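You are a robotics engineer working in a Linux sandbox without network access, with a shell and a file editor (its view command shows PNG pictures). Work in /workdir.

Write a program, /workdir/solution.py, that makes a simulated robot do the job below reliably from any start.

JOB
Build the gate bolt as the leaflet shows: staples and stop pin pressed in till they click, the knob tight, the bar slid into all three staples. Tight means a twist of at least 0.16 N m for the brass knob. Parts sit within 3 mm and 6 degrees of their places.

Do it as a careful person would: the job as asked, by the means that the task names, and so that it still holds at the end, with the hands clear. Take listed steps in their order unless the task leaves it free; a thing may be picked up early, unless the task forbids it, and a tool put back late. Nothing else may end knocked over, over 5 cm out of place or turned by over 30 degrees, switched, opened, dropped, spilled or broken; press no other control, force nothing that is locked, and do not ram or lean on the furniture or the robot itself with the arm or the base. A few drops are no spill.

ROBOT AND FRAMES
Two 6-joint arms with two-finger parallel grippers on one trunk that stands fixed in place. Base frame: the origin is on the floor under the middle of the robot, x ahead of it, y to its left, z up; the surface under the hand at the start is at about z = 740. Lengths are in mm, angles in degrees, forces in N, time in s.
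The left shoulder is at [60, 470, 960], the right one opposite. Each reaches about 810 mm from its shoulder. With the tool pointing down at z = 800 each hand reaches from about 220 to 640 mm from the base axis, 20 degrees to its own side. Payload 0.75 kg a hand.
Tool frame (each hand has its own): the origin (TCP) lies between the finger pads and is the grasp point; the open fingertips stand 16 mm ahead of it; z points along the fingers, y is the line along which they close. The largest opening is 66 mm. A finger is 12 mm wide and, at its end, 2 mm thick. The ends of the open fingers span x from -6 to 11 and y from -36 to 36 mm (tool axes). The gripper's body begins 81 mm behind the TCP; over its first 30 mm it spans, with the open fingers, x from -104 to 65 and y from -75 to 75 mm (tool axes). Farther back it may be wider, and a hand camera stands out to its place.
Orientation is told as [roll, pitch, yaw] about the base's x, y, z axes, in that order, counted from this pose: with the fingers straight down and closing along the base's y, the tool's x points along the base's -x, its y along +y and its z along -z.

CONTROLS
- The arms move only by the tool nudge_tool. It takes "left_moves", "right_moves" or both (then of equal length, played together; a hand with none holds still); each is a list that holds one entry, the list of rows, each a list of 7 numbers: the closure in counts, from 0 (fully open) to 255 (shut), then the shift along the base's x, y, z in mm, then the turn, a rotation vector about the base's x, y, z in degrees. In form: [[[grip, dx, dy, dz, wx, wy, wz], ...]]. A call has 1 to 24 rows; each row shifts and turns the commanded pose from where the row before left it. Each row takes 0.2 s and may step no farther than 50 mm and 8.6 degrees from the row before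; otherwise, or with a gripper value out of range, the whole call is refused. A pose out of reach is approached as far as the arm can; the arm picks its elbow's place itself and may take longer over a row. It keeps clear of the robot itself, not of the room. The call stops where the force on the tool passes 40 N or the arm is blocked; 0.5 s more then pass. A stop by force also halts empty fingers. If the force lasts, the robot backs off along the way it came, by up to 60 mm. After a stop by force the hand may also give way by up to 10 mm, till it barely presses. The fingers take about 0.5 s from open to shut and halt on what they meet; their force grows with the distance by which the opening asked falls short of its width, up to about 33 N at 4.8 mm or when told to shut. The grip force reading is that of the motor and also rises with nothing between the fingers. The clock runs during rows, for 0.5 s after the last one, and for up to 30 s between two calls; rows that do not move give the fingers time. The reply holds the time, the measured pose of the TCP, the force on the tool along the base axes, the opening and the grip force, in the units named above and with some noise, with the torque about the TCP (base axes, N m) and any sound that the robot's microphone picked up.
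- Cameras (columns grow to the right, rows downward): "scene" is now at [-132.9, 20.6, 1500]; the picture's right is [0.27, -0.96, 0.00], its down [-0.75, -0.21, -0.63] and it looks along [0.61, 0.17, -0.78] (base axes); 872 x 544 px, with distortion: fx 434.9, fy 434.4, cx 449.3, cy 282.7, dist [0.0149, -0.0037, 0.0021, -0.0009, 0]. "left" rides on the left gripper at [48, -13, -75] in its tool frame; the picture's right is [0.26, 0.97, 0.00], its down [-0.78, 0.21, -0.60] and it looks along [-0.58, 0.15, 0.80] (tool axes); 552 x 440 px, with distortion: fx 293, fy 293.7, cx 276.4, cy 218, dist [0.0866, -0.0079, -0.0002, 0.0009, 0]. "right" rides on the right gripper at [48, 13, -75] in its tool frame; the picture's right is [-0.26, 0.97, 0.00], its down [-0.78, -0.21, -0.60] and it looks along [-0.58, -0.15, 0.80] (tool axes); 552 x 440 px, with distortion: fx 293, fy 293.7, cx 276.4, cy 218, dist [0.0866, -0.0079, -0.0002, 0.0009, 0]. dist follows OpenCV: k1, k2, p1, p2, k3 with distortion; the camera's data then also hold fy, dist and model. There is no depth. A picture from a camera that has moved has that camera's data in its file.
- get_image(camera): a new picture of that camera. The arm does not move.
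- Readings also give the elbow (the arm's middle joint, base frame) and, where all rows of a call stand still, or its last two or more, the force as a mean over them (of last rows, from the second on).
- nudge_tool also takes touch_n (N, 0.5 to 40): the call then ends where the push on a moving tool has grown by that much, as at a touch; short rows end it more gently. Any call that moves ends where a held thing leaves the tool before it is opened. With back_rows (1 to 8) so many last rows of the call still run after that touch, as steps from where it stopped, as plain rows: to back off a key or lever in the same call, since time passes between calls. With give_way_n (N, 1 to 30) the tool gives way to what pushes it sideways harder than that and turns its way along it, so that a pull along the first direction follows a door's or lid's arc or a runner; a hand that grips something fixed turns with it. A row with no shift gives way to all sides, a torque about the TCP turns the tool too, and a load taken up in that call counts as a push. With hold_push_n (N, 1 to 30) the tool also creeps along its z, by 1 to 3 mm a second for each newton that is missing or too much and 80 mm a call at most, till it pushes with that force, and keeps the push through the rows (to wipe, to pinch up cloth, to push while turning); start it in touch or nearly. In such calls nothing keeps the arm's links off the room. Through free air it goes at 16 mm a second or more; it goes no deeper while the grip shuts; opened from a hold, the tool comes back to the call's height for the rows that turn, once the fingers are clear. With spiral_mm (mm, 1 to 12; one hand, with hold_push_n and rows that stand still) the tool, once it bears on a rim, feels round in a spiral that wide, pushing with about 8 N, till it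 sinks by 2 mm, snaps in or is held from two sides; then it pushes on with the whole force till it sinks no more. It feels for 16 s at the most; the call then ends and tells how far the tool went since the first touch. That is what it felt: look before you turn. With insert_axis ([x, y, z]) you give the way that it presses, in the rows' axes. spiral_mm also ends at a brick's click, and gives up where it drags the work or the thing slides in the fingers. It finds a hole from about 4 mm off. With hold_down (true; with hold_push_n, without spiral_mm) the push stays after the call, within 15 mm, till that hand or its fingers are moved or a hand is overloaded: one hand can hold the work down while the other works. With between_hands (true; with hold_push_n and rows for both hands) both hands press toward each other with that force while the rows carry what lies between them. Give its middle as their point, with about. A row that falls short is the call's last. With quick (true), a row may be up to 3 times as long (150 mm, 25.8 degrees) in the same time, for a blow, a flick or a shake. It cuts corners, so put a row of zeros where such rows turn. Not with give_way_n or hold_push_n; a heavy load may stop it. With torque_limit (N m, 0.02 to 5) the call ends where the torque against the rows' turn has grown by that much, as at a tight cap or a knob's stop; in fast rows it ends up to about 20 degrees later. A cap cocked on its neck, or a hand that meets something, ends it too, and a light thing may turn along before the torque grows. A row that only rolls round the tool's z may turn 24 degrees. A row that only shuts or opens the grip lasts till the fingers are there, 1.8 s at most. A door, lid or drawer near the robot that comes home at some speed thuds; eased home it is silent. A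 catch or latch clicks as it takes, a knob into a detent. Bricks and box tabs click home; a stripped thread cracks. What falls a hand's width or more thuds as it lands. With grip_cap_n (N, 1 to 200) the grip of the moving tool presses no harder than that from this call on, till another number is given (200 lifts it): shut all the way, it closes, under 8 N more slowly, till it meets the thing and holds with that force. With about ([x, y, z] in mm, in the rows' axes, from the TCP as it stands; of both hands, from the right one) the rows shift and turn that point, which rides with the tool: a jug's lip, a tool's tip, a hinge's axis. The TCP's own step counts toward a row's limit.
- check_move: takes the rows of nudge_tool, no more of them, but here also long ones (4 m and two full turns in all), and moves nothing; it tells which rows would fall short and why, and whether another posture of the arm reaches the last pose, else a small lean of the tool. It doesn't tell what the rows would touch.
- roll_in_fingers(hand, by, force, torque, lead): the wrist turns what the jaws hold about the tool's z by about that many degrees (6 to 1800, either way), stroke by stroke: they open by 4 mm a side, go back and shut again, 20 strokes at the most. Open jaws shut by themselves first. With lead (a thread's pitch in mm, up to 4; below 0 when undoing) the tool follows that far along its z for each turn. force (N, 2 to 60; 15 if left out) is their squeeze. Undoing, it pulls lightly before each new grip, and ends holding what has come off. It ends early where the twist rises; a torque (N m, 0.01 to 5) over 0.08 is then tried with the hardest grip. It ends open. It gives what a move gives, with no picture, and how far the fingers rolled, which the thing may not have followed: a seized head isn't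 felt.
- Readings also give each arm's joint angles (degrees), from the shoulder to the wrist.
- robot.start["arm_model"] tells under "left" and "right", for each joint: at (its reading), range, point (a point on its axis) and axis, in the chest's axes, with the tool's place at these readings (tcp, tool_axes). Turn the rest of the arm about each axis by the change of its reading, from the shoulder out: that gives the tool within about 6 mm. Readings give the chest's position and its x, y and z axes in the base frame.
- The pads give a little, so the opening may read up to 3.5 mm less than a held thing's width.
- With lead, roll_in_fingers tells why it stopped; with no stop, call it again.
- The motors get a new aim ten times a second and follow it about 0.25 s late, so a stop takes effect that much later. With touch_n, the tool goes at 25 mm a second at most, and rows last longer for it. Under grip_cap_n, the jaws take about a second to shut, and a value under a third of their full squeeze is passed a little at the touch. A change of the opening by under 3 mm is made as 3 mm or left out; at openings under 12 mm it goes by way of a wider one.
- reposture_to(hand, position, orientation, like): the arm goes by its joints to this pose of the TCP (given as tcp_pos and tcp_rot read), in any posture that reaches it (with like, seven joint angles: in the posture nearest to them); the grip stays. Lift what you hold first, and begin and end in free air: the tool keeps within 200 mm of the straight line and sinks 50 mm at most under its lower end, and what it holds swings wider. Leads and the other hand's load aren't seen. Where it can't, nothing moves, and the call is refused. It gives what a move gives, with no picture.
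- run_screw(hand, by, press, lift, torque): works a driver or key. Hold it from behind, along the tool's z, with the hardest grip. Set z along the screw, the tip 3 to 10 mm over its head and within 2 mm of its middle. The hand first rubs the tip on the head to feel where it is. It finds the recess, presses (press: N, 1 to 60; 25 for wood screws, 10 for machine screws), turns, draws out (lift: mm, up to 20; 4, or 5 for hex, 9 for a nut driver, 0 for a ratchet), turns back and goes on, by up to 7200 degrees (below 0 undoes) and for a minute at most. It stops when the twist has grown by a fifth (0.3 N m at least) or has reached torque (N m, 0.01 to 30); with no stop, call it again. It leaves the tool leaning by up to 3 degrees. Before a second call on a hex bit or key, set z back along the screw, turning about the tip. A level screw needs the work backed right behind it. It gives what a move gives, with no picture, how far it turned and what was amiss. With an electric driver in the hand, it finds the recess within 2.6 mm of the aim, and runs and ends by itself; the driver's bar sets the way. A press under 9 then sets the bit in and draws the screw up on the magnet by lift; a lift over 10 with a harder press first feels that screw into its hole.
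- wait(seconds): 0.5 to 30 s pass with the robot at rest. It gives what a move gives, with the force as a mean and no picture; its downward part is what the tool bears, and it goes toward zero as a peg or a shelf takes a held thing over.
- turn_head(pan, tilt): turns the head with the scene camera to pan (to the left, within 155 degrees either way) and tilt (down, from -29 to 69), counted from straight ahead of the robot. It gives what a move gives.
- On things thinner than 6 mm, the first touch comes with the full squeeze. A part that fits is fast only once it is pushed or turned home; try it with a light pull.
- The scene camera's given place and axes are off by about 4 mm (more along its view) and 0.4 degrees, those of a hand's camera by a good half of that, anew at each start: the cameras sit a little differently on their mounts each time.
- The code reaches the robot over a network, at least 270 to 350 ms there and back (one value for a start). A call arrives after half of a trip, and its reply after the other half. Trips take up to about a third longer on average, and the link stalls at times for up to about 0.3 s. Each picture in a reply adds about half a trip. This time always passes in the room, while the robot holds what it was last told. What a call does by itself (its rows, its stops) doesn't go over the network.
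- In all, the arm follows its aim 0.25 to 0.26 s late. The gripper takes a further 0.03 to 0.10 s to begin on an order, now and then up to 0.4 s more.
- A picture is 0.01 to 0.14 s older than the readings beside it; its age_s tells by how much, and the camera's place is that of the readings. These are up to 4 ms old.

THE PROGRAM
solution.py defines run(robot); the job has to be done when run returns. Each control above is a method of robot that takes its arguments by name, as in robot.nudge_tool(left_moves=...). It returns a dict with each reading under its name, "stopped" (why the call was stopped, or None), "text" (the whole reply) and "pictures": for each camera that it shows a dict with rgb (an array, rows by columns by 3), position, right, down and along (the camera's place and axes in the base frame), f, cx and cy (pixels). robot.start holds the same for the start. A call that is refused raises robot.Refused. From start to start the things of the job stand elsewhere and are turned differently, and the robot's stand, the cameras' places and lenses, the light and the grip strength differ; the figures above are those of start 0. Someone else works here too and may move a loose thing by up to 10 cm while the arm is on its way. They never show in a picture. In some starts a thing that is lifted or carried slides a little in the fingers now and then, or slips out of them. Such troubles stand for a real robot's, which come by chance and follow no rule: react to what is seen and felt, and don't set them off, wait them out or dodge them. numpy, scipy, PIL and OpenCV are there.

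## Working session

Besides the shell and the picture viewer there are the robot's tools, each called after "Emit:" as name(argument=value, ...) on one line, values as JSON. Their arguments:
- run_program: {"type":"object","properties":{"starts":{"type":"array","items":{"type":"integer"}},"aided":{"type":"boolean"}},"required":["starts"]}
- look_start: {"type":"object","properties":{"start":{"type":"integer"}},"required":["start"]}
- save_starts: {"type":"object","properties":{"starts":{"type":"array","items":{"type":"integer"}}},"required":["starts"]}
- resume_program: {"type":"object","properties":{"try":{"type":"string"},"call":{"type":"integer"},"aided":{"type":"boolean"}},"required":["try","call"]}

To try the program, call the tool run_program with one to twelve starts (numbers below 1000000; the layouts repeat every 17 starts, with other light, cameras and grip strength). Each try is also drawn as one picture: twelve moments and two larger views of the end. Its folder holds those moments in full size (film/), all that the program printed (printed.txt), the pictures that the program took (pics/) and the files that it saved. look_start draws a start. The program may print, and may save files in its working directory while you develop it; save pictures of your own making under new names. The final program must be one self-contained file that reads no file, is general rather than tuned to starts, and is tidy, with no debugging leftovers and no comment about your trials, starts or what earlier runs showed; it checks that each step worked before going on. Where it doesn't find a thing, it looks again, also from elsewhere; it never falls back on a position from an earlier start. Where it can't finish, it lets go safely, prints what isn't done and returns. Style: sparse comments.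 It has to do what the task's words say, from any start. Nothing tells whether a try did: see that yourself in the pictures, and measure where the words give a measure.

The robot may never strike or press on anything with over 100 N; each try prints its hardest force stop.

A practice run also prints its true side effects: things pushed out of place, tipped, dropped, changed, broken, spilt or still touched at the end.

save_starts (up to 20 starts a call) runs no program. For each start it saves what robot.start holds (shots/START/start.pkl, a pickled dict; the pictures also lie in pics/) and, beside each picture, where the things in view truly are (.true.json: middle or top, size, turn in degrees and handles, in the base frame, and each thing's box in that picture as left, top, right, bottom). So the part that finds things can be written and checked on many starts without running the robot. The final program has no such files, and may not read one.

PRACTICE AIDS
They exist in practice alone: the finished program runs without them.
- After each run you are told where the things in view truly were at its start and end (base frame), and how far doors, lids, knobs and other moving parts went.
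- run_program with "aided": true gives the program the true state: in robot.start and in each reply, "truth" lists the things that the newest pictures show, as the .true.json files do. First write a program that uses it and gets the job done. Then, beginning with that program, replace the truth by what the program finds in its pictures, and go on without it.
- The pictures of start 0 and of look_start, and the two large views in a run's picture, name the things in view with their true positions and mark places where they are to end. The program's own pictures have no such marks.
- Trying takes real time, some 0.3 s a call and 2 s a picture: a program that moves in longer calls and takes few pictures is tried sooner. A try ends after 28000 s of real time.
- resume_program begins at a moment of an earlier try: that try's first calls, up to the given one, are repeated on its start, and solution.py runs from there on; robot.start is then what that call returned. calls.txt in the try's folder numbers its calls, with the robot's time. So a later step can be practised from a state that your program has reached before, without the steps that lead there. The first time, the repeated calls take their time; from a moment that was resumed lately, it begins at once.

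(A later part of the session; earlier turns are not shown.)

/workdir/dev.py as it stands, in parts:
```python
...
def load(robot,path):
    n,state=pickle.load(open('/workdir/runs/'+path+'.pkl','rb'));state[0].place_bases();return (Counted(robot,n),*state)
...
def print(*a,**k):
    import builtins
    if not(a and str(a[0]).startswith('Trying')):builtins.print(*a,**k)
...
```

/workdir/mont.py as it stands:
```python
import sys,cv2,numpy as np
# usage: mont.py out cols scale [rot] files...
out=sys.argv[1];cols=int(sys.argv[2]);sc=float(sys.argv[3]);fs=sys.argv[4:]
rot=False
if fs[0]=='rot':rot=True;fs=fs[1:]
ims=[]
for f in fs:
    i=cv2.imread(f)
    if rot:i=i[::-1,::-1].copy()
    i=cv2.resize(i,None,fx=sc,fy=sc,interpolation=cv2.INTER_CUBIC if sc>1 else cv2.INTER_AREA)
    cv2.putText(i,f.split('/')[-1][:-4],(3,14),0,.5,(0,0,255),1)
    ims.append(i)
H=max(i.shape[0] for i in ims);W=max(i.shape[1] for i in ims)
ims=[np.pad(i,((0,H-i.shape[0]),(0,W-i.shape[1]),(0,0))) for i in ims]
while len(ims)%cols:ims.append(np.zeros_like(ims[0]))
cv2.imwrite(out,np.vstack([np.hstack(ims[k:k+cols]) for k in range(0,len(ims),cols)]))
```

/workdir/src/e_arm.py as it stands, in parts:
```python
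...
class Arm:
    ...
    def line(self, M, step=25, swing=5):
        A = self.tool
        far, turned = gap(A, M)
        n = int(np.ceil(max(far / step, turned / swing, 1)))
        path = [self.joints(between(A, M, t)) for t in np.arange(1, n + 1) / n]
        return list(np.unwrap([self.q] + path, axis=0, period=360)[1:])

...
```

Emit:
run_program(starts=[92,93,94,95,96,97,98,99,100,101,102,108])

```text
start 92: the program ran to its end; ended at 2228 s after 988 calls; force stops 0; side effects: none; picture: runs/054_start92/film.png
truly, at the start (base frame, mm): oak show board middle [542.0, -3.0, 758.0], turned -87.0 degrees; back plate middle [515.0, 388.0, 751.0], turned 169.0 degrees; keeper plate middle [430.0, 550.0, 742.0], turned 31.0 degrees; slide bar middle [353.0, 125.0, 746.0], turned 97.0 degrees; guide staple middle [470.0, -386.0, 747.0], turned 83.0 degrees; guide staple middle [302.0, -293.0, 747.0], turned 7.0 degrees; guide staple middle [552.0, -262.0, 747.0], turned 4.0 degrees; brass knob middle [330.0, -43.0, 753.0], turned -73.0 degrees; stop pin middle [325.0, -161.0, 748.0], turned -38.0 degrees; staple rack middle [370.0, -180.0, 752.0], turned -90.0 degrees; plate rest middle [402.0, 354.0, 747.0], turned -99.0 degrees
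truly, at the end (base frame, mm): oak show board middle [504.0, 172.0, 758.0], turned -115.0 degrees; back plate middle [508.0, 181.0, 770.0], turned -115.0 degrees; keeper plate middle [462.0, 79.0, 770.0], turned -115.0 degrees; slide bar middle [496.0, 154.0, 779.0], turned -115.0 degrees; guide staple middle [462.0, 79.0, 774.0], turned 65.0 degrees; guide staple middle [528.0, 222.0, 774.0], turned 66.0 degrees; guide staple middle [490.0, 140.0, 774.0], turned 66.0 degrees; brass knob middle [503.0, 170.0, 797.0], turned 80.0 degrees; stop pin middle [557.0, 285.0, 771.0], turned 92.0 degrees; plate rest middle [402.0, 354.0, 747.0], turned -99.0 degrees
Trying again, as the left arm was stopped: stopped in row 14 (left hand): the held thing left the tool; the commanded pose is now the measured one.
Trying again, as the left arm was stopped: stopped in row 5 (left hand): the held thing left the tool; the commanded pose is now the measured one.
The gate bolt is built.

start 93: the program ran to its end; ended at 2168 s after 926 calls; force stops 0; side effects: none; picture: runs/054_start93/film.png
truly, at the start (base frame, mm): oak show board middle [529.0, 125.0, 758.0], turned 155.0 degrees; back plate middle [476.0, 468.0, 751.0], turned -167.0 degrees; keeper plate middle [467.0, 346.0, 752.0], turned 116.0 degrees; slide bar middle [299.0, 296.0, 746.0], turned -82.0 degrees; guide staple middle [310.0, 105.0, 747.0], turned -126.0 degrees; guide staple middle [533.0, -219.0, 747.0], turned 143.0 degrees; guide staple middle [523.0, -126.0, 747.0], turned 77.0 degrees; brass knob middle [321.0, -362.0, 753.0], turned -5.0 degrees; stop pin middle [504.0, -25.0, 748.0], turned 86.0 degrees; plate rest middle [380.0, 389.0, 747.0], turned -81.0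 degrees; staple rack middle [370.0, -180.0, 752.0], turned -90.0 degrees
truly, at the end (base frame, mm): oak show board middle [460.0, 168.0, 758.0], turned -130.0 degrees; back plate middle [467.0, 176.0, 770.0], turned -130.0 degrees; keeper plate middle [395.0, 90.0, 770.0], turned -130.0 degrees; slide bar middle [448.0, 153.0, 779.0], turned -130.0 degrees; guide staple middle [496.0, 210.0, 774.0], turned -130.0 degrees; guide staple middle [395.0, 90.0, 774.0], turned 49.0 degrees; guide staple middle [438.0, 141.0, 774.0], turned -131.0 degrees; brass knob middle [460.0, 167.0, 797.0], turned 65.0 degrees; stop pin middle [541.0, 264.0, 771.0], turned 100.0 degrees; plate rest middle [380.0, 389.0, 747.0], turned -81.0 degrees
Trying again, as the board has moved.
Trying again, as the left arm was stopped: stopped in row 3 (left hand): the held thing left the tool; the commanded pose is now the measured one.
The gate bolt is built.

start 94: the program ran to its end; ended at 2137 s after 931 calls; force stops 0; side effects: none; picture: runs/054_start94/film.png
truly, at the start (base frame, mm): oak show board middle [546.0, 180.0, 758.0], turned -101.0 degrees; back plate middle [515.0, 557.0, 756.0], turned 31.0 degrees; keeper plate middle [403.0, 259.0, 742.0], turned 103.0 degrees; slide bar middle [467.0, 371.0, 749.0], turned -4.0 degrees; guide staple middle [317.0, -200.0, 747.0], turned 2.0 degrees; guide staple middle [315.0, 146.0, 747.0], turned 152.0 degrees; guide staple middle [410.0, 146.0, 747.0], turned -149.0 degrees; brass knob middle [384.0, -266.0, 753.0], turned 119.0 degrees; stop pin middle [462.0, -213.0, 748.0], turned -77.0 degrees; staple rack middle [370.0, -80.0, 752.0], turned -90.0 degrees
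truly, at the end (base frame, mm): oak show board middle [517.0, 215.0, 758.0], turned -95.0 degrees; back plate middle [517.0, 225.0, 770.0], turned 85.0 degrees; keeper plate middle [508.0, 114.0, 770.0], turned 85.0 degrees; slide bar middle [515.0, 195.0, 779.0], turned -95.0 degrees; guide staple middle [508.0, 113.0, 774.0], turned 86.0 degrees; guide staple middle [521.0, 270.0, 774.0], turned 85.0 degrees; guide staple middle [514.0, 180.0, 774.0], turned 85.0 degrees; brass knob middle [517.0, 213.0, 797.0], turned 105.0 degrees; stop pin middle [527.0, 340.0, 771.0], turned 120.0 degrees; plate rest middle [460.0, 500.0, 747.0], turned -93.0 degrees
Trying again, as the left arm was stopped: stopped in row 17 (left hand): the held thing left the tool; the commanded pose is now the measured one.
Trying again, as the keeper plate has moved.
The gate bolt is built.

start 95: the program ran to its end; ended at 2364 s after 1059 calls; force stops 0; side effects: none; picture: runs/054_start95/film.png
truly, at the start (base frame, mm): oak show board middle [525.0, 160.0, 758.0], turned -90.0 degrees; back plate middle [539.0, 494.0, 742.0], turned -62.0 degrees; keeper plate middle [308.0, 307.0, 742.0], turned -174.0 degrees; slide bar middle [330.0, 166.0, 746.0], turned -105.0 degrees; guide staple middle [643.0, 91.0, 747.0], turned 64.0 degrees; guide staple middle [496.0, -123.0, 747.0], turned 115.0 degrees; guide staple middle [412.0, 101.0, 747.0], turned 104.0 degrees; brass knob middle [526.0, -29.0, 753.0], turned -118.0 degrees; stop pin middle [347.0, -261.0, 748.0], turned -58.0 degrees; staple rack middle [370.0, -80.0, 752.0], turned -90.0 degrees; plate rest middle [395.0, 470.0, 747.0], turned -90.0 degrees
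truly, at the end (base frame, mm): oak show board middle [496.0, 191.0, 758.0], turned -86.0 degrees; back plate middle [495.0, 201.0, 770.0], turned 94.0 degrees; keeper plate middle [503.0, 89.0, 770.0], turned -86.0 degrees; slide bar middle [497.0, 171.0, 779.0], turned -86.0 degrees; guide staple middle [498.0, 156.0, 774.0], turned 94.0 degrees; guide staple middle [503.0, 89.0, 774.0], turned 94.0 degrees; guide staple middle [492.0, 246.0, 774.0], turned -87.0 degrees; brass knob middle [496.0, 189.0, 797.0], turned 115.0 degrees; stop pin middle [487.0, 316.0, 771.0], turned 78.0 degrees; plate rest middle [395.0, 470.0, 747.0], turned -90.0 degrees
Trying again, as the left arm was stopped: stopped in row 13 (left hand): the held thing left the tool; the commanded pose is now the measured one.
Trying again, as the left arm was stopped: stopped in row 18 (left hand): the held thing left the tool; the commanded pose is now the measured one.
The gate bolt is built.

start 96: the program ran to its end; ended at 2502 s after 1072 calls; force stops 0; side effects: none; picture: runs/054_start96/film.png
truly, at the start (base frame, mm): oak show board middle [499.0, 173.0, 758.0], turned -175.0 degrees; back plate middle [313.0, 386.0, 756.0], turned 90.0 degrees; keeper plate middle [575.0, 420.0, 742.0], turned 122.0 degrees; slide bar middle [544.0, 294.0, 746.0], turned -12.0 degrees; guide staple middle [296.0, -182.0, 747.0], turned -157.0 degrees; guide staple middle [316.0, 46.0, 747.0], turned 113.0 degrees; guide staple middle [551.0, 35.0, 747.0], turned 47.0 degrees; brass knob middle [428.0, -216.0, 753.0], turned -139.0 degrees; stop pin middle [302.0, -93.0, 748.0], turned -118.0 degrees; staple rack middle [370.0, -180.0, 752.0], turned -90.0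 degrees; plate rest middle [370.0, 390.0, 747.0], turned -92.0 degrees
truly, at the end (base frame, mm): oak show board middle [418.0, 128.0, 758.0], turned -159.0 degrees; back plate middle [427.0, 132.0, 770.0], turned -159.0 degrees; keeper plate middle [323.0, 91.0, 770.0], turned -159.0 degrees; slide bar middle [400.0, 122.0, 779.0], turned -159.0 degrees; guide staple middle [323.0, 92.0, 774.0], turned 22.0 degrees; guide staple middle [469.0, 148.0, 774.0], turned -159.0 degrees; guide staple middle [385.0, 116.0, 774.0], turned -159.0 degrees; brass knob middle [417.0, 128.0, 797.0], turned 6.0 degrees; stop pin middle [535.0, 173.0, 771.0], turned 71.0 degrees; plate rest middle [370.0, 390.0, 747.0], turned -92.0 degrees; staple rack middle [370.0, -180.0, 752.0], turned -90.0 degrees
Trying again, as the staple has moved.
Trying again, as the left arm was stopped: stopped in row 5 (left hand): the held thing left the tool; the commanded pose is now the measured one.
Trying again, as the left arm was stopped: stopped in row 6 (left hand): the held thing left the tool; the commanded pose is now the measured one.
The gate bolt is built.

start 97: the program ran to its end; ended at 2123 s after 945 calls; force stops 0; side effects: none; picture: runs/054_start97/film.png
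truly, at the start (base frame, mm): oak show board middle [559.0, 133.0, 758.0], turned 79.0 degrees; back plate middle [410.0, 581.0, 756.0], turned -171.0 degrees; keeper plate middle [356.0, 268.0, 742.0], turned -4.0 degrees; slide bar middle [530.0, 403.0, 746.0], turned -101.0 degrees; guide staple middle [348.0, 109.0, 747.0], turned -176.0 degrees; guide staple middle [386.0, -277.0, 747.0], turned -37.0 degrees; guide staple middle [325.0, -108.0, 747.0], turned -84.0 degrees; brass knob middle [302.0, -51.0, 753.0], turned 60.0 degrees; stop pin middle [450.0, -75.0, 748.0], turned 16.0 degrees; staple rack middle [370.0, -80.0, 752.0], turned -90.0 degrees; plate rest middle [358.0, 495.0, 747.0], turned -91.0 degrees
truly, at the end (base frame, mm): oak show board middle [522.0, 263.0, 758.0], turned 64.0 degrees; back plate middle [518.0, 254.0, 770.0], turned 64.0 degrees; keeper plate middle [566.0, 355.0, 770.0], turned -116.0 degrees; slide bar middle [531.0, 281.0, 779.0], turned 64.0 degrees; guide staple middle [498.0, 213.0, 774.0], turned 64.0 degrees; guide staple middle [566.0, 355.0, 774.0], turned -116.0 degrees; guide staple middle [537.0, 294.0, 774.0], turned 64.0 degrees; brass knob middle [523.0, 265.0, 797.0], turned -126.0 degrees; stop pin middle [467.0, 150.0, 771.0], turned 141.0 degrees; plate rest middle [358.0, 495.0, 747.0], turned -91.0 degrees
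Trying again, as the grip on the peg failed.
The gate bolt is built.

start 98: the program ran to its end; ended at 2096 s after 929 calls; force stops 0; side effects: none; picture: runs/054_start98/film.png
truly, at the start (base frame, mm): oak show board middle [617.0, 202.0, 758.0], turned -89.0 degrees; back plate middle [420.0, 537.0, 756.0], turned -147.0 degrees; keeper plate middle [336.0, 312.0, 742.0], turned -140.0 degrees; slide bar middle [445.0, 275.0, 746.0], turned 62.0 degrees; guide staple middle [374.0, -242.0, 747.0], turned 94.0 degrees; guide staple middle [298.0, 204.0, 747.0], turned 110.0 degrees; guide staple middle [345.0, 131.0, 747.0], turned 34.0 degrees; brass knob middle [434.0, -168.0, 753.0], turned -138.0 degrees; stop pin middle [535.0, -27.0, 748.0], turned 93.0 degrees; staple rack middle [399.0, -62.0, 752.0], turned -96.0 degrees; plate rest middle [431.0, 539.0, 747.0], turned -71.0 degrees
truly, at the end (base frame, mm): oak show board middle [522.0, 266.0, 758.0], turned -67.0 degrees; back plate middle [519.0, 275.0, 770.0], turned -67.0 degrees; keeper plate middle [562.0, 172.0, 770.0], turned 113.0 degrees; slide bar middle [530.0, 246.0, 779.0], turned -68.0 degrees; guide staple middle [561.0, 172.0, 774.0], turned 113.0 degrees; guide staple middle [501.0, 316.0, 774.0], turned 112.0 degrees; guide staple middle [535.0, 233.0, 774.0], turned 113.0 degrees; brass knob middle [523.0, 263.0, 797.0], turned 127.0 degrees; stop pin middle [473.0, 381.0, 771.0], turned 144.0 degrees; plate rest middle [431.0, 539.0, 747.0], turned -71.0 degrees
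Trying again, as the left arm was stopped: stopped in row 6 (left hand): the held thing left the tool; the commanded pose is now the measured one.
The gate bolt is built.

start 99: the program ran to its end; ended at 2231 s after 987 calls; force stops 0; side effects: none; picture: runs/054_start99/film.png
truly, at the start (base frame, mm): oak show board middle [511.0, -42.0, 758.0], turned -95.0 degrees; back plate middle [339.0, -6.0, 742.0], turned -122.0 degrees; keeper plate middle [581.0, 233.0, 742.0], turned 152.0 degrees; slide bar middle [351.0, 284.0, 760.0], turned -91.0 degrees; guide staple middle [564.0, -299.0, 747.0], turned 172.0 degrees; guide staple middle [293.0, -302.0, 747.0], turned 124.0 degrees; guide staple middle [296.0, -144.0, 747.0], turned 161.0 degrees; brass knob middle [438.0, -255.0, 753.0], turned 69.0 degrees; stop pin middle [390.0, -118.0, 748.0], turned 118.0 degrees; staple rack middle [370.0, -280.0, 752.0], turned -90.0 degrees; plate rest middle [362.0, 242.0, 747.0], turned -85.0 degrees
truly, at the end (base frame, mm): oak show board middle [513.0, 381.0, 758.0], turned -95.0 degrees; back plate middle [515.0, 391.0, 770.0], turned 85.0 degrees; keeper plate middle [505.0, 279.0, 770.0], turned 85.0 degrees; slide bar middle [512.0, 362.0, 779.0], turned -95.0 degrees; guide staple middle [505.0, 279.0, 774.0], turned 86.0 degrees; guide staple middle [510.0, 346.0, 774.0], turned -96.0 degrees; guide staple middle [518.0, 436.0, 774.0], turned 86.0 degrees; brass knob middle [513.0, 380.0, 797.0], turned 109.0 degrees; stop pin middle [524.0, 505.0, 771.0], turned 50.0 degrees; staple rack middle [370.0, -280.0, 752.0], turned -90.0 degrees; plate rest middle [362.0, 242.0, 747.0], turned -85.0 degrees
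The gate bolt is built.

start 100: the program ran to its end; ended at 2101 s after 907 calls; force stops 0; side effects: none; picture: runs/054_start100/film.png
truly, at the start (base frame, mm): oak show board middle [566.0, -15.0, 758.0], turned -91.0 degrees; back plate middle [368.0, 379.0, 753.0], turned 49.0 degrees; keeper plate middle [345.0, 174.0, 756.0], turned -176.0 degrees; slide bar middle [593.0, 228.0, 746.0], turned -154.0 degrees; guide staple middle [295.0, -232.0, 747.0], turned 68.0 degrees; guide staple middle [376.0, 41.0, 747.0], turned -43.0 degrees; guide staple middle [458.0, 5.0, 747.0], turned 140.0 degrees; brass knob middle [358.0, -79.0, 753.0], turned 65.0 degrees; stop pin middle [475.0, -229.0, 748.0], turned -83.0 degrees; plate rest middle [369.0, 239.0, 747.0], turned -99.0 degrees; staple rack middle [370.0, -280.0, 752.0], turned -90.0 degrees
truly, at the end (base frame, mm): oak show board middle [524.0, 266.0, 758.0], turned -95.0 degrees; back plate middle [525.0, 275.0, 770.0], turned -95.0 degrees; keeper plate middle [515.0, 164.0, 770.0], turned 85.0 degrees; slide bar middle [522.0, 246.0, 779.0], turned -95.0 degrees; guide staple middle [516.0, 164.0, 774.0], turned 85.0 degrees; guide staple middle [521.0, 231.0, 774.0], turned 85.0 degrees; guide staple middle [528.0, 320.0, 774.0], turned 85.0 degrees; brass knob middle [524.0, 264.0, 797.0], turned 76.0 degrees; stop pin middle [534.0, 390.0, 771.0], turned 97.0 degrees; staple rack middle [370.0, -280.0, 752.0], turned -90.0 degrees; plate rest middle [370.0, 238.0, 747.0], turned -100.0 degrees
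The gate bolt is built.

start 101: the program ran to its end; ended at 2236 s after 950 calls; force stops 0; side effects: none; picture: runs/054_start101/film.png
truly, at the start (base frame, mm): oak show board middle [590.0, -93.0, 758.0], turned 107.0 degrees; back plate middle [507.0, 357.0, 756.0], turned 96.0 degrees; keeper plate middle [503.0, 174.0, 756.0], turned -54.0 degrees; slide bar middle [326.0, 74.0, 746.0], turned -108.0 degrees; guide staple middle [448.0, -43.0, 747.0], turned -85.0 degrees; guide staple middle [308.0, -97.0, 747.0], turned 122.0 degrees; guide staple middle [569.0, -315.0, 747.0], turned -81.0 degrees; brass knob middle [383.0, -130.0, 753.0], turned 22.0 degrees; stop pin middle [467.0, -168.0, 748.0], turned -15.0 degrees; staple rack middle [353.0, -271.0, 752.0], turned -93.0 degrees; plate rest middle [507.0, 241.0, 747.0], turned -71.0 degrees
truly, at the end (base frame, mm): oak show board middle [538.0, -282.0, 758.0], turned 80.0 degrees; back plate middle [537.0, -292.0, 770.0], turned 80.0 degrees; keeper plate middle [556.0, -181.0, 770.0], turned 80.0 degrees; slide bar middle [542.0, -261.0, 779.0], turned 80.0 degrees; guide staple middle [555.0, -182.0, 774.0], turned -100.0 degrees; guide staple middle [544.0, -248.0, 774.0], turned -99.0 degrees; guide staple middle [529.0, -337.0, 774.0], turned -99.0 degrees; brass knob middle [539.0, -279.0, 797.0], turned -112.0 degrees; stop pin middle [517.0, -406.0, 771.0], turned -66.0 degrees; staple rack middle [353.0, -271.0, 752.0], turned -93.0 degrees
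The gate bolt is built.

start 102: the program ran to its end; ended at 2020 s after 898 calls; force stops 0; side effects: none; picture: runs/054_start102/film.png
truly, at the start (base frame, mm): oak show board middle [558.0, 98.0, 758.0], turned -86.0 degrees; back plate middle [403.0, 539.0, 753.0], turned 66.0 degrees; keeper plate middle [351.0, 354.0, 757.0], turned 44.0 degrees; slide bar middle [515.0, 417.0, 754.0], turned -168.0 degrees; guide staple middle [357.0, 183.0, 747.0], turned 163.0 degrees; guide staple middle [573.0, -258.0, 747.0], turned 4.0 degrees; guide staple middle [314.0, 8.0, 747.0], turned -56.0 degrees; brass knob middle [302.0, -158.0, 753.0], turned -145.0 degrees; stop pin middle [343.0, -347.0, 748.0], turned -60.0 degrees; staple rack middle [370.0, -180.0, 752.0], turned -90.0 degrees; plate rest middle [381.0, 389.0, 747.0], turned -72.0 degrees
truly, at the end (base frame, mm): oak show board middle [545.0, 284.0, 758.0], turned -98.0 degrees; back plate middle [547.0, 294.0, 770.0], turned 83.0 degrees; keeper plate middle [531.0, 183.0, 770.0], turned -98.0 degrees; slide bar middle [542.0, 264.0, 779.0], turned -98.0 degrees; guide staple middle [552.0, 339.0, 774.0], turned 83.0 degrees; guide staple middle [532.0, 183.0, 774.0], turned 83.0 degrees; guide staple middle [540.0, 250.0, 774.0], turned 83.0 degrees; brass knob middle [545.0, 282.0, 797.0], turned 101.0 degrees; stop pin middle [561.0, 408.0, 771.0], turned 73.0 degrees; plate rest middle [381.0, 389.0, 747.0], turned -72.0 degrees; staple rack middle [370.0, -180.0, 752.0], turned -90.0 degrees
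The gate bolt is built.

start 108: the program ran to its end; ended at 2129 s after 896 calls; force stops 0; side effects: none; picture: runs/054_start108/film.png
truly, at the start (base frame, mm): oak show board middle [547.0, -26.0, 758.0], turned 81.0 degrees; back plate middle [443.0, 372.0, 756.0], turned -45.0 degrees; keeper plate middle [417.0, 17.0, 742.0], turned 99.0 degrees; slide bar middle [365.0, 220.0, 746.0], turned 155.0 degrees; guide staple middle [312.0, 82.0, 747.0], turned -98.0 degrees; guide staple middle [386.0, 115.0, 747.0], turned -127.0 degrees; guide staple middle [414.0, -51.0, 747.0], turned -103.0 degrees; brass knob middle [305.0, 46.0, 753.0], turned -88.0 degrees; stop pin middle [353.0, -128.0, 748.0], turned 142.0 degrees; staple rack middle [307.0, -128.0, 752.0], turned -90.0 degrees; plate rest middle [478.0, 377.0, 747.0], turned -65.0 degrees
truly, at the end (base frame, mm): oak show board middle [471.0, 134.0, 758.0], turned 21.0 degrees; back plate middle [462.0, 131.0, 770.0], turned -159.0 degrees; keeper plate middle [566.0, 171.0, 770.0], turned -159.0 degrees; slide bar middle [489.0, 141.0, 779.0], turned 21.0 degrees; guide staple middle [420.0, 114.0, 774.0], turned -158.0 degrees; guide staple middle [566.0, 171.0, 774.0], turned -159.0 degrees; guide staple middle [503.0, 147.0, 774.0], turned -159.0 degrees; brass knob middle [473.0, 135.0, 797.0], turned 12.0 degrees; stop pin middle [355.0, 89.0, 771.0], turned -147.0 degrees; plate rest middle [478.0, 377.0, 747.0], turned -65.0 degrees
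The gate bolt is built.
```

```bash
cd /workdir && cp solution.py final_054.py && ls runs/054_start108 && cat > chk.py <<'E'
# usage: lines "start bx by byaw | back x y | keeper | bar | s s s | knob | pin"
import sys,numpy as np
for l in sys.stdin:
    n=[float(x) for x in l.split()]
    if not n:continue
    z=(np.array(n[4::2])+1j*np.array(n[5::2])-complex(n[1],n[2]))*np.exp(-1j*np.radians(n[3]))
    z=np.r_[z[:3],np.sort_complex(z[3:6]),z[6:]];e=abs(z-np.array([-10,102,20,-55,35,102,2,-125]))
    print(int(n[0]),e.round(1),'worst',e.max().round(1))
E
python3 chk.py <<'E'
92 504 172 -115 508 181 462 79 496 154 462 79 528 222 490 140 503 170 557 285
93 460 168 -130 467 176 395 90 448 153 496 210 395 90 438 141 460 167 541 264
94 517 215 -95 517 225 508 114 515 195 508 113 521 270 514 180 517 213 527 340
95 496 191 -86 495 201 503 89 497 171 498 156 503 89 492 246 496 189 487 316
96 418 128 -159 427 132 323 91 400 122 323 92 469 148 385 116 417 128 535 173
97 522 263 64 518 254 566 355 531 281 498 213 566 355 537 294 523 265 467 150
98 522 266 -67 519 275 562 172 530 246 561 172 501 316 535 233 523 263 473 381
99 513 381 -95 515 391 505 279 512 362 505 279 510 346 518 436 513 380 524 505
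100 524 266 -95 525 275 515 164 522 246 516 164 521 231 528 320 524 264 534 390
101 538 -282 80 537 -292 556 -181 542 -261 555 -182 544 -248 529 -337 539 -279 517 -406
102 545 284 -98 547 294 531 183 542 264 552 339 532 183 540 250 545 282 561 408
108 471 134 21 462 131 566 171 489 141 420 114 566 171 503 147 473 135 355 89
E
```

```text
calls.txt
film
film.png
pics
printed.txt
solution.py
92 [0.2 1.2 0.5 0.8 0.8 1.2 0.2 0.3] worst 1.2
93 [0.7 0.6 0.9 0.7 0.5 0.6 1.4 0.7] worst 1.4
94 [0.9 0.6 0.3 0.8 0.1 0.4 0.2 1. ] worst 1.0
95 [0.3 0.3 0.4 0.2 0.4 0.3 0.1 0.4] worst 0.4
96 [0.5 0.5 1.3 0.5 0.6 0.6 1.1 0.4] worst 1.3
97 [0.4 0.8 0.2 0.6 0.6 0.8 0.2 0.7] worst 0.8
98 [0.9 0.2 1.6 0.8 1.  0.9 1.2 0.2] worst 1.6
99 [1.1 1.  1.2 0.3 0.1 1.  1.  0.5] worst 1.2
100 [1.  0.4 0.3 1.1 0.1 1.  0.2 1. ] worst 1.1
101 [0.8 0.6 1.4 1.  0.5 0.8 1.2 1.1] worst 1.4
102 [0.6 0.2 0.3 0.8 0.7 1.2 0.3 1.4] worst 1.4
108 [0.7 0.5 0.7 0.5 0.8 0.5 0.3 0.7] worst 0.8
```

View /workdir/runs/054_start108/film.png

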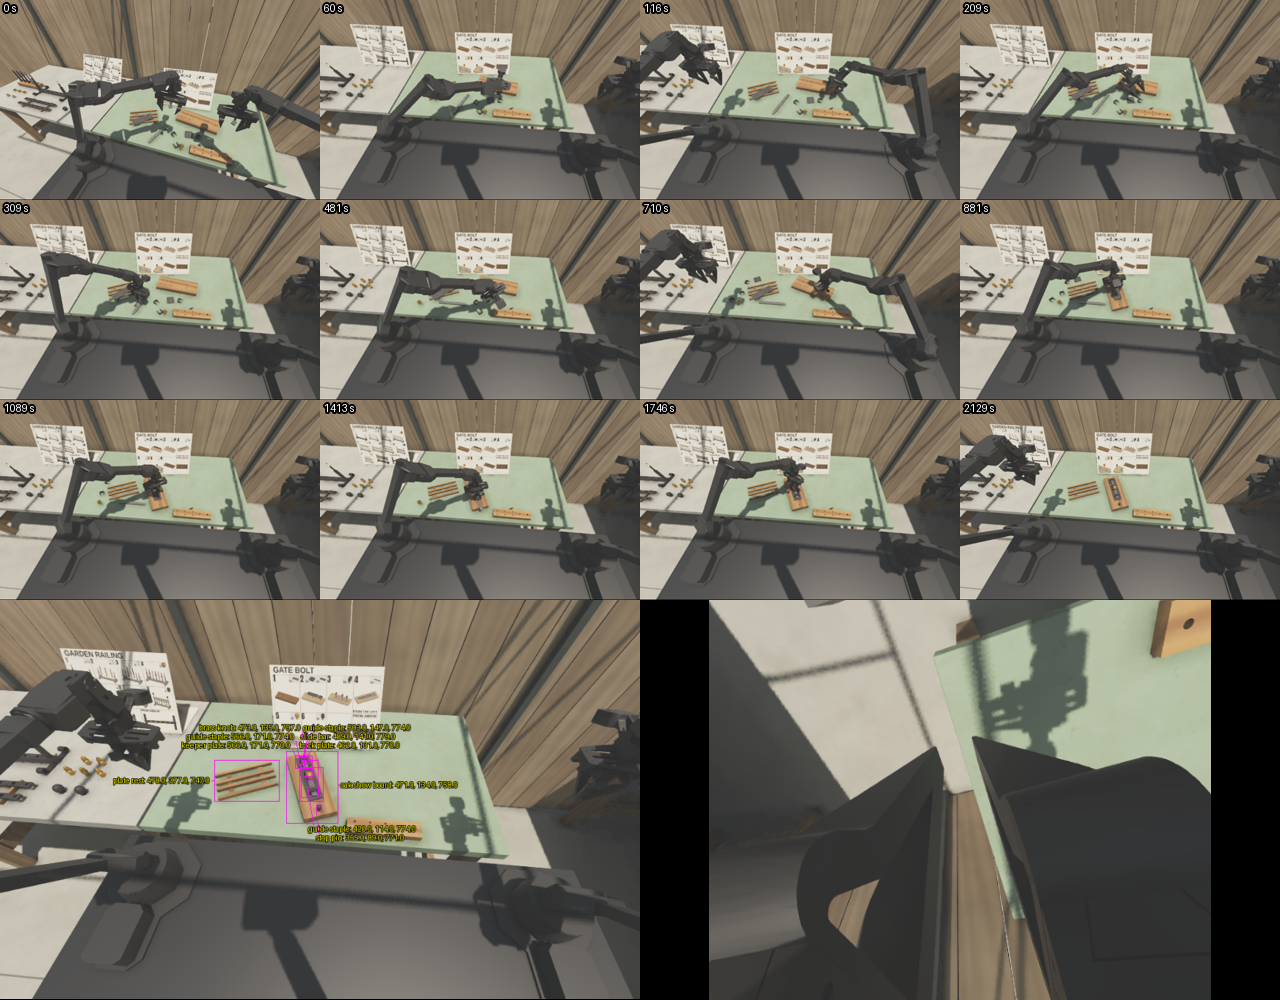

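```bash
cd /workdir; ls start0/pics shots/3/pics; python3 -c "
import json;d=json.load(open('shots/3/pics/000_scene.true.json'));print(type(d));t=d if isinstance(d,list) else d.get('things',d)
for x in t[:14]:print(x)" | cut -c1-420; for d in runs/05[023]_start*; do grep -o "turn_knob.*=> 0\.[0-9]*" $d/log.txt | tail -1 | grep -o "0\.[0-9]*$"; done | sort | tr '\n' ' '
```

```text
shots/3/pics:
000_left.json
000_left.png
000_left.true.json
000_right.json
000_right.png
000_right.true.json
000_scene.json
000_scene.png
000_scene.true.json

start0/pics:
000_left.json
000_left.png
000_right.json
000_right.png
000_scene.json
000_scene.png
<class 'dict'>
{'name': 'oak show board', 'centre': [587.0, 124.0, 758.0], 'size': [300.0, 116.0, 37.0], 'yaw': -87.0, 'tilt': 0, 'foot_top_z': [740.0, 777.0], 'box': [381, 189, 525, 249]}
{'name': 'back plate', 'centre': [360.0, 586.0, 755.0], 'size': [150.0, 54.0, 5.0], 'yaw': 135.0, 'tilt': 9, 'foot_top_z': [740.0, 769.0], 'box': [165, 243, 245, 298]}
{'name': 'keeper plate', 'centre': [626.0, 372.0, 742.0], 'size': [52.0, 54.0, 5.0], 'yaw': -104.0, 'tilt': 0, 'foot_top_z': [740.0, 745.0], 'box': [336, 185, 366, 207]}
{'name': 'slide bar', 'centre': [358.0, 379.0, 760.0], 'size': [190.0, 18.0, 12.0], 'yaw': -25.0, 'tilt': 0, 'foot_top_z': [754.0, 766.0], 'box': [262, 250, 341, 321]}
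{'name': 'guide staple', 'centre': [445.0, 164.0, 747.0], 'size': [14.0, 32.0, 34.0], 'yaw': -145.0, 'tilt': 90, 'foot_top_z': [740.0, 754.0], 'box': [413, 259, 433, 277]}
{'name': 'guide staple', 'centre': [305.0, -180.0, 747.0], 'size': [14.0, 32.0, 34.0], 'yaw': -6.0, 'tilt': 90, 'foot_top_z': [740.0, 754.0], 'box': [586, 345, 607, 368]}
{'name': 'guide staple', 'centre': [409.0, 81.0, 747.0], 'size': [14.0, 32.0, 34.0], 'yaw': -5.0, 'tilt': 90, 'foot_top_z': [740.0, 754.0], 'box': [451, 279, 470, 299]}
{'name': 'brass knob', 'centre': [304.0, 4.0, 753.0], 'size': [27.0, 27.0, 40.0], 'yaw': -123.0, 'tilt': 90, 'foot_top_z': [740.0, 767.0], 'box': [483, 328, 504, 346]}
{'name': 'stop pin', 'centre': [403.0, -235.0, 748.0], 'size': [16.0, 16.0, 34.0], 'yaw': -90.0, 'tilt': 90, 'foot_top_z': [740.0, 756.0], 'box': [617, 310, 635, 320]}
{'name': 'staple rack', 'centre': [370.0, -80.0, 752.0], 'size': [240.0, 56.0, 24.0], 'yaw': -90.0, 'tilt': 0, 'foot_top_z': [740.0, 764.0], 'box': [476, 291, 610, 342]}
{'name': 'plate rest', 'centre': [373.0, 467.0, 747.0], 'size': [216.0, 124.0, 14.0], 'yaw': -87.0, 'tilt': 0, 'foot_top_z': [740.0, 754.0], 'box': [199, 244, 327, 308]}
0.26 0.28 0.28 0.28 0.28 0.29 0.29 0.29 0.29 0.29 0.29 0.29 0.29 0.30 0.30 0.31 0.31 0.31 0.33 0.33 0.33 0.33 0.34 0.34 0.34 0.35 0.35 0.37 0.38 0.41 0.46 0.51 
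```

View /workdir/start0/pics/000_scene.png

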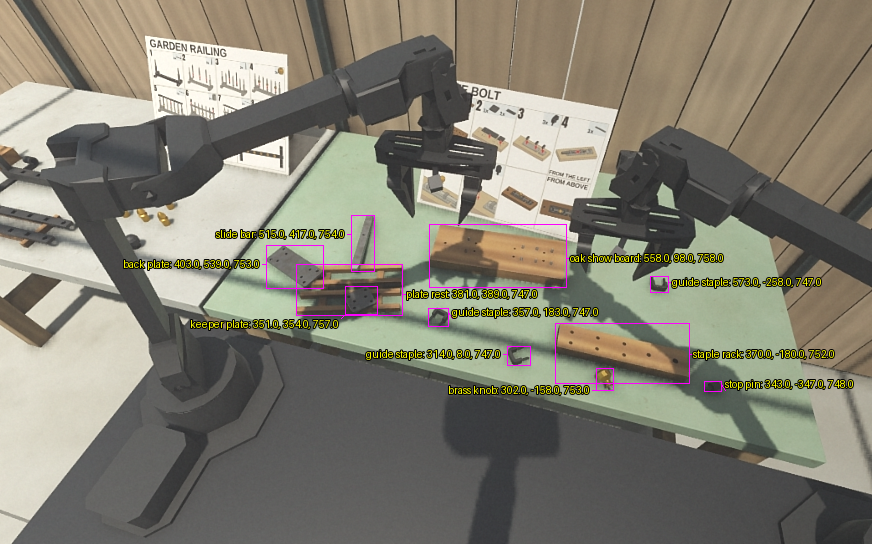

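```bash
cd /workdir && ls v | tr '\n' ' '; ls data | tr '\n' ' '; for d in runs/00[2-9]* runs/01[0-2]*; do echo $d $(ls $d/pics | wc -l) $(grep -l -i leaflet $d/solution.py); done
```

```text
006_start11.png 006_start4.png a.png b.png m0.png m12.png m16.png m4.png m8.png scene_17.pkl scene_18.pkl scene_19.pkl scene_20.pkl scene_21.pkl scene_22.pkl scene_23.pkl scene_24.pkl scene_25.pkl scene_26.pkl scene_27.pkl scene_28.pkl scene_29.pkl scene_30.pkl scene_31.pkl scene_32.pkl scene_33.pkl runs/002_start1 6
runs/003_start3 22
runs/004_start3 78
runs/005_start3 6
runs/006_start11 108
runs/006_start4 108
runs/007_start11 6
runs/007_start4 6
runs/008_start1 64 runs/008_start1/solution.py
runs/008_start11 196 runs/008_start11/solution.py
runs/009_start0 44
runs/010_start0 40
runs/011_start0 52
runs/012_start0 0grep: runs/002_start1/solution.py: No such file or directory
ls: cannot access 'runs/012_start0/pics': No such file or directory
```

```bash
cd /workdir && python3 mont.py v/a.png 4 0.7 $(ls runs/003_start3/pics/*.png | head -11) $(ls runs/005_start3/pics/*.png) $(ls runs/007_start4/pics/*.png | head -2)
```

```text
(no output)
```

View /workdir/v/a.png

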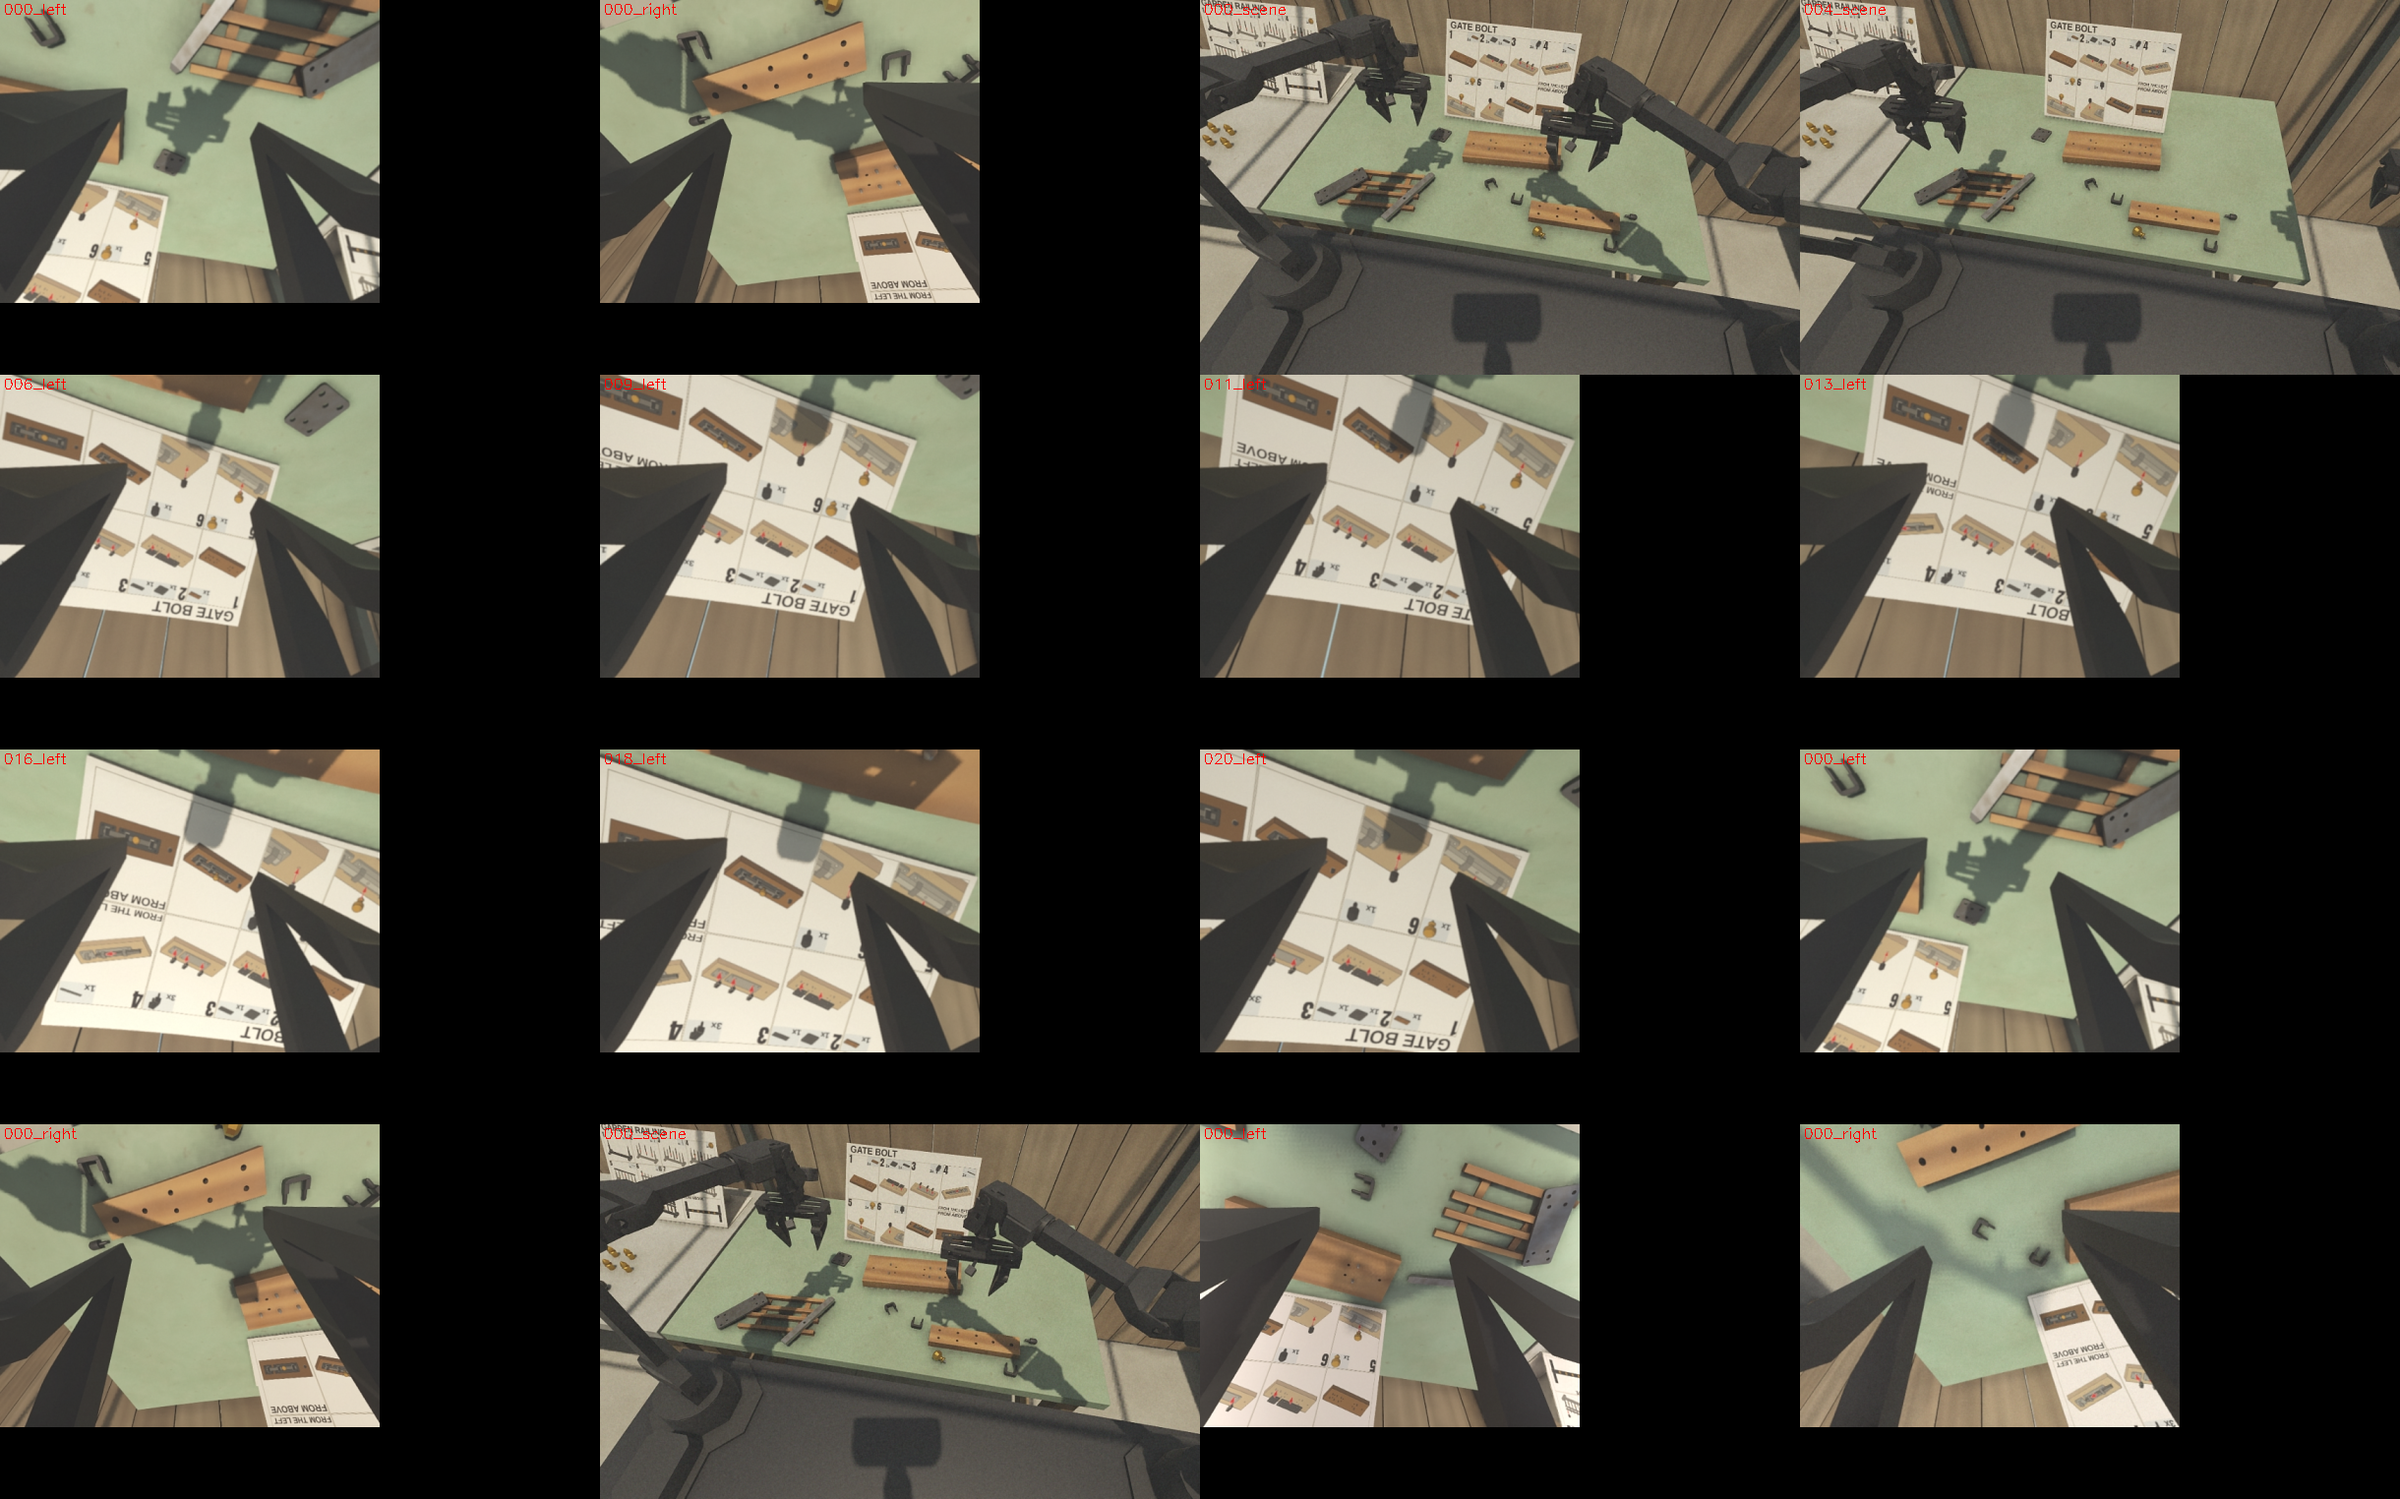

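```bash
cd /workdir && cat > /tmp/lf.py <<'E'
import cv2,json,numpy as np,glob
S=4;out=[]
def grab(f,seed):
    im=cv2.imread(f);j=json.load(open(f[:-4]+'.json'));j=j.get('camera',j) if isinstance(j.get('camera'),dict) else j
    K=np.array([[j['f'],0,j['cx']],[0,j.get('fy',j['f']),j['cy']],[0,0,1.]]);K4=K.copy();K4[:2]*=4
    mx,my=cv2.initUndistortRectifyMap(K,np.array(j['dist'],float),None,K4,(552*4,440*4),cv2.CV_32FC1);u=cv2.remap(im,mx,my,cv2.INTER_CUBIC)
    g=u.mean(2);p=cv2.undistortPoints(np.array([[seed]],float),K,np.array(j['dist'],float),P=K4)[0,0]
    x,y=map(int,p);W=g[max(y-200,0):y+200,max(x-330,0):x+330];th=(np.percentile(W,85)+np.percentile(W,25))/2
    m=(g<th).astype(np.uint8);m=cv2.morphologyEx(m,cv2.MORPH_OPEN,np.ones((15,15)));n,l=cv2.connectedComponents(m)
    ids,c=np.unique(l[y-30:y+30,x-60:x+60],return_counts=True);k=ids[1:][np.argmax(c[1:])] if ids[0]==0 else ids[np.argmax(c)]
    C=max(cv2.findContours((l==k).astype(np.uint8),0,1)[0],key=len)[:,0].astype(np.float32)
    q=cv2.approxPolyDP(cv2.convexHull(C),25,True)[:,0];assert len(q)==4,(f,len(q))
    L=[]
    for a,b in zip(q,np.roll(q,-1,0)):
        d=(b-a)/np.linalg.norm(b-a);t=(C-a)@d/np.linalg.norm(b-a);s=abs((C-a)@[d[1],-d[0]]);v=cv2.fitLine(C[(t>.15)&(t<.85)&(s<15)],cv2.DIST_L2,0,.01,.01)[:,0]
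        L.append(np.cross([v[2],v[3],1],[v[2]+v[0],v[3]+v[1],1]))
    q=np.array([(lambda h:h[:2]/h[2])(np.cross(L[i-1],L[i])) for i in range(4)],np.float32)
    r=q[np.argsort(-q[:,0])];r=np.r_[r[:2][np.argsort(-r[:2,1])],r[2:][np.argsort(-r[2:,1])]]
    D=(np.array([[-150,-58],[-150,58],[150,-58],[150,58]])+[160,65])*S
    return cv2.warpPerspective(u,cv2.getPerspectiveTransform(r,D.astype(np.float32)),(320*S,130*S),flags=cv2.INTER_CUBIC)
ims=[grab('runs/003_start3/pics/006_left.png',(63,88)),grab('runs/003_start3/pics/013_left.png',(184,55))]
A=np.mean(ims,0)
for a in ims+[A]:
    a=a.astype(float);Y=(a[...,2]+a[...,1])/2-a[...,0];w=np.clip(Y[50*S:80*S,135*S:190*S]-45,0,None);print('knob x',(w.sum(0)@np.arange(135*S,190*S))/w.sum()/S-160,
      'pin x',(lambda w:(w.sum(0)@np.arange(18*S,52*S))/w.sum()/S-160)(np.clip(np.median(a[50*S:80*S,18*S:52*S,2])-8-a[50*S:80*S,18*S:52*S,2],0,None)))
o=(255*np.clip((A-45)/130,0,1)**.8).astype(np.uint8).copy()
for x in(-125,-85,-75,-55,2,35,65,76,102,115,128):cv2.line(o,((x+160)*S,20*S),((x+160)*S,45*S),(0,255,0),1);cv2.putText(o,str(x),((x+156)*S,18*S),0,.5,(0,255,0))
cv2.imwrite('v/a.png',o)
E
python3 /tmp/lf.py
```

```text
knob x 2.649460294837098 pin x -126.5865889702425
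knob x 2.866929087183081 pin x -126.38684651043008
knob x 2.7583315431992332 pin x -126.48569563583376
```

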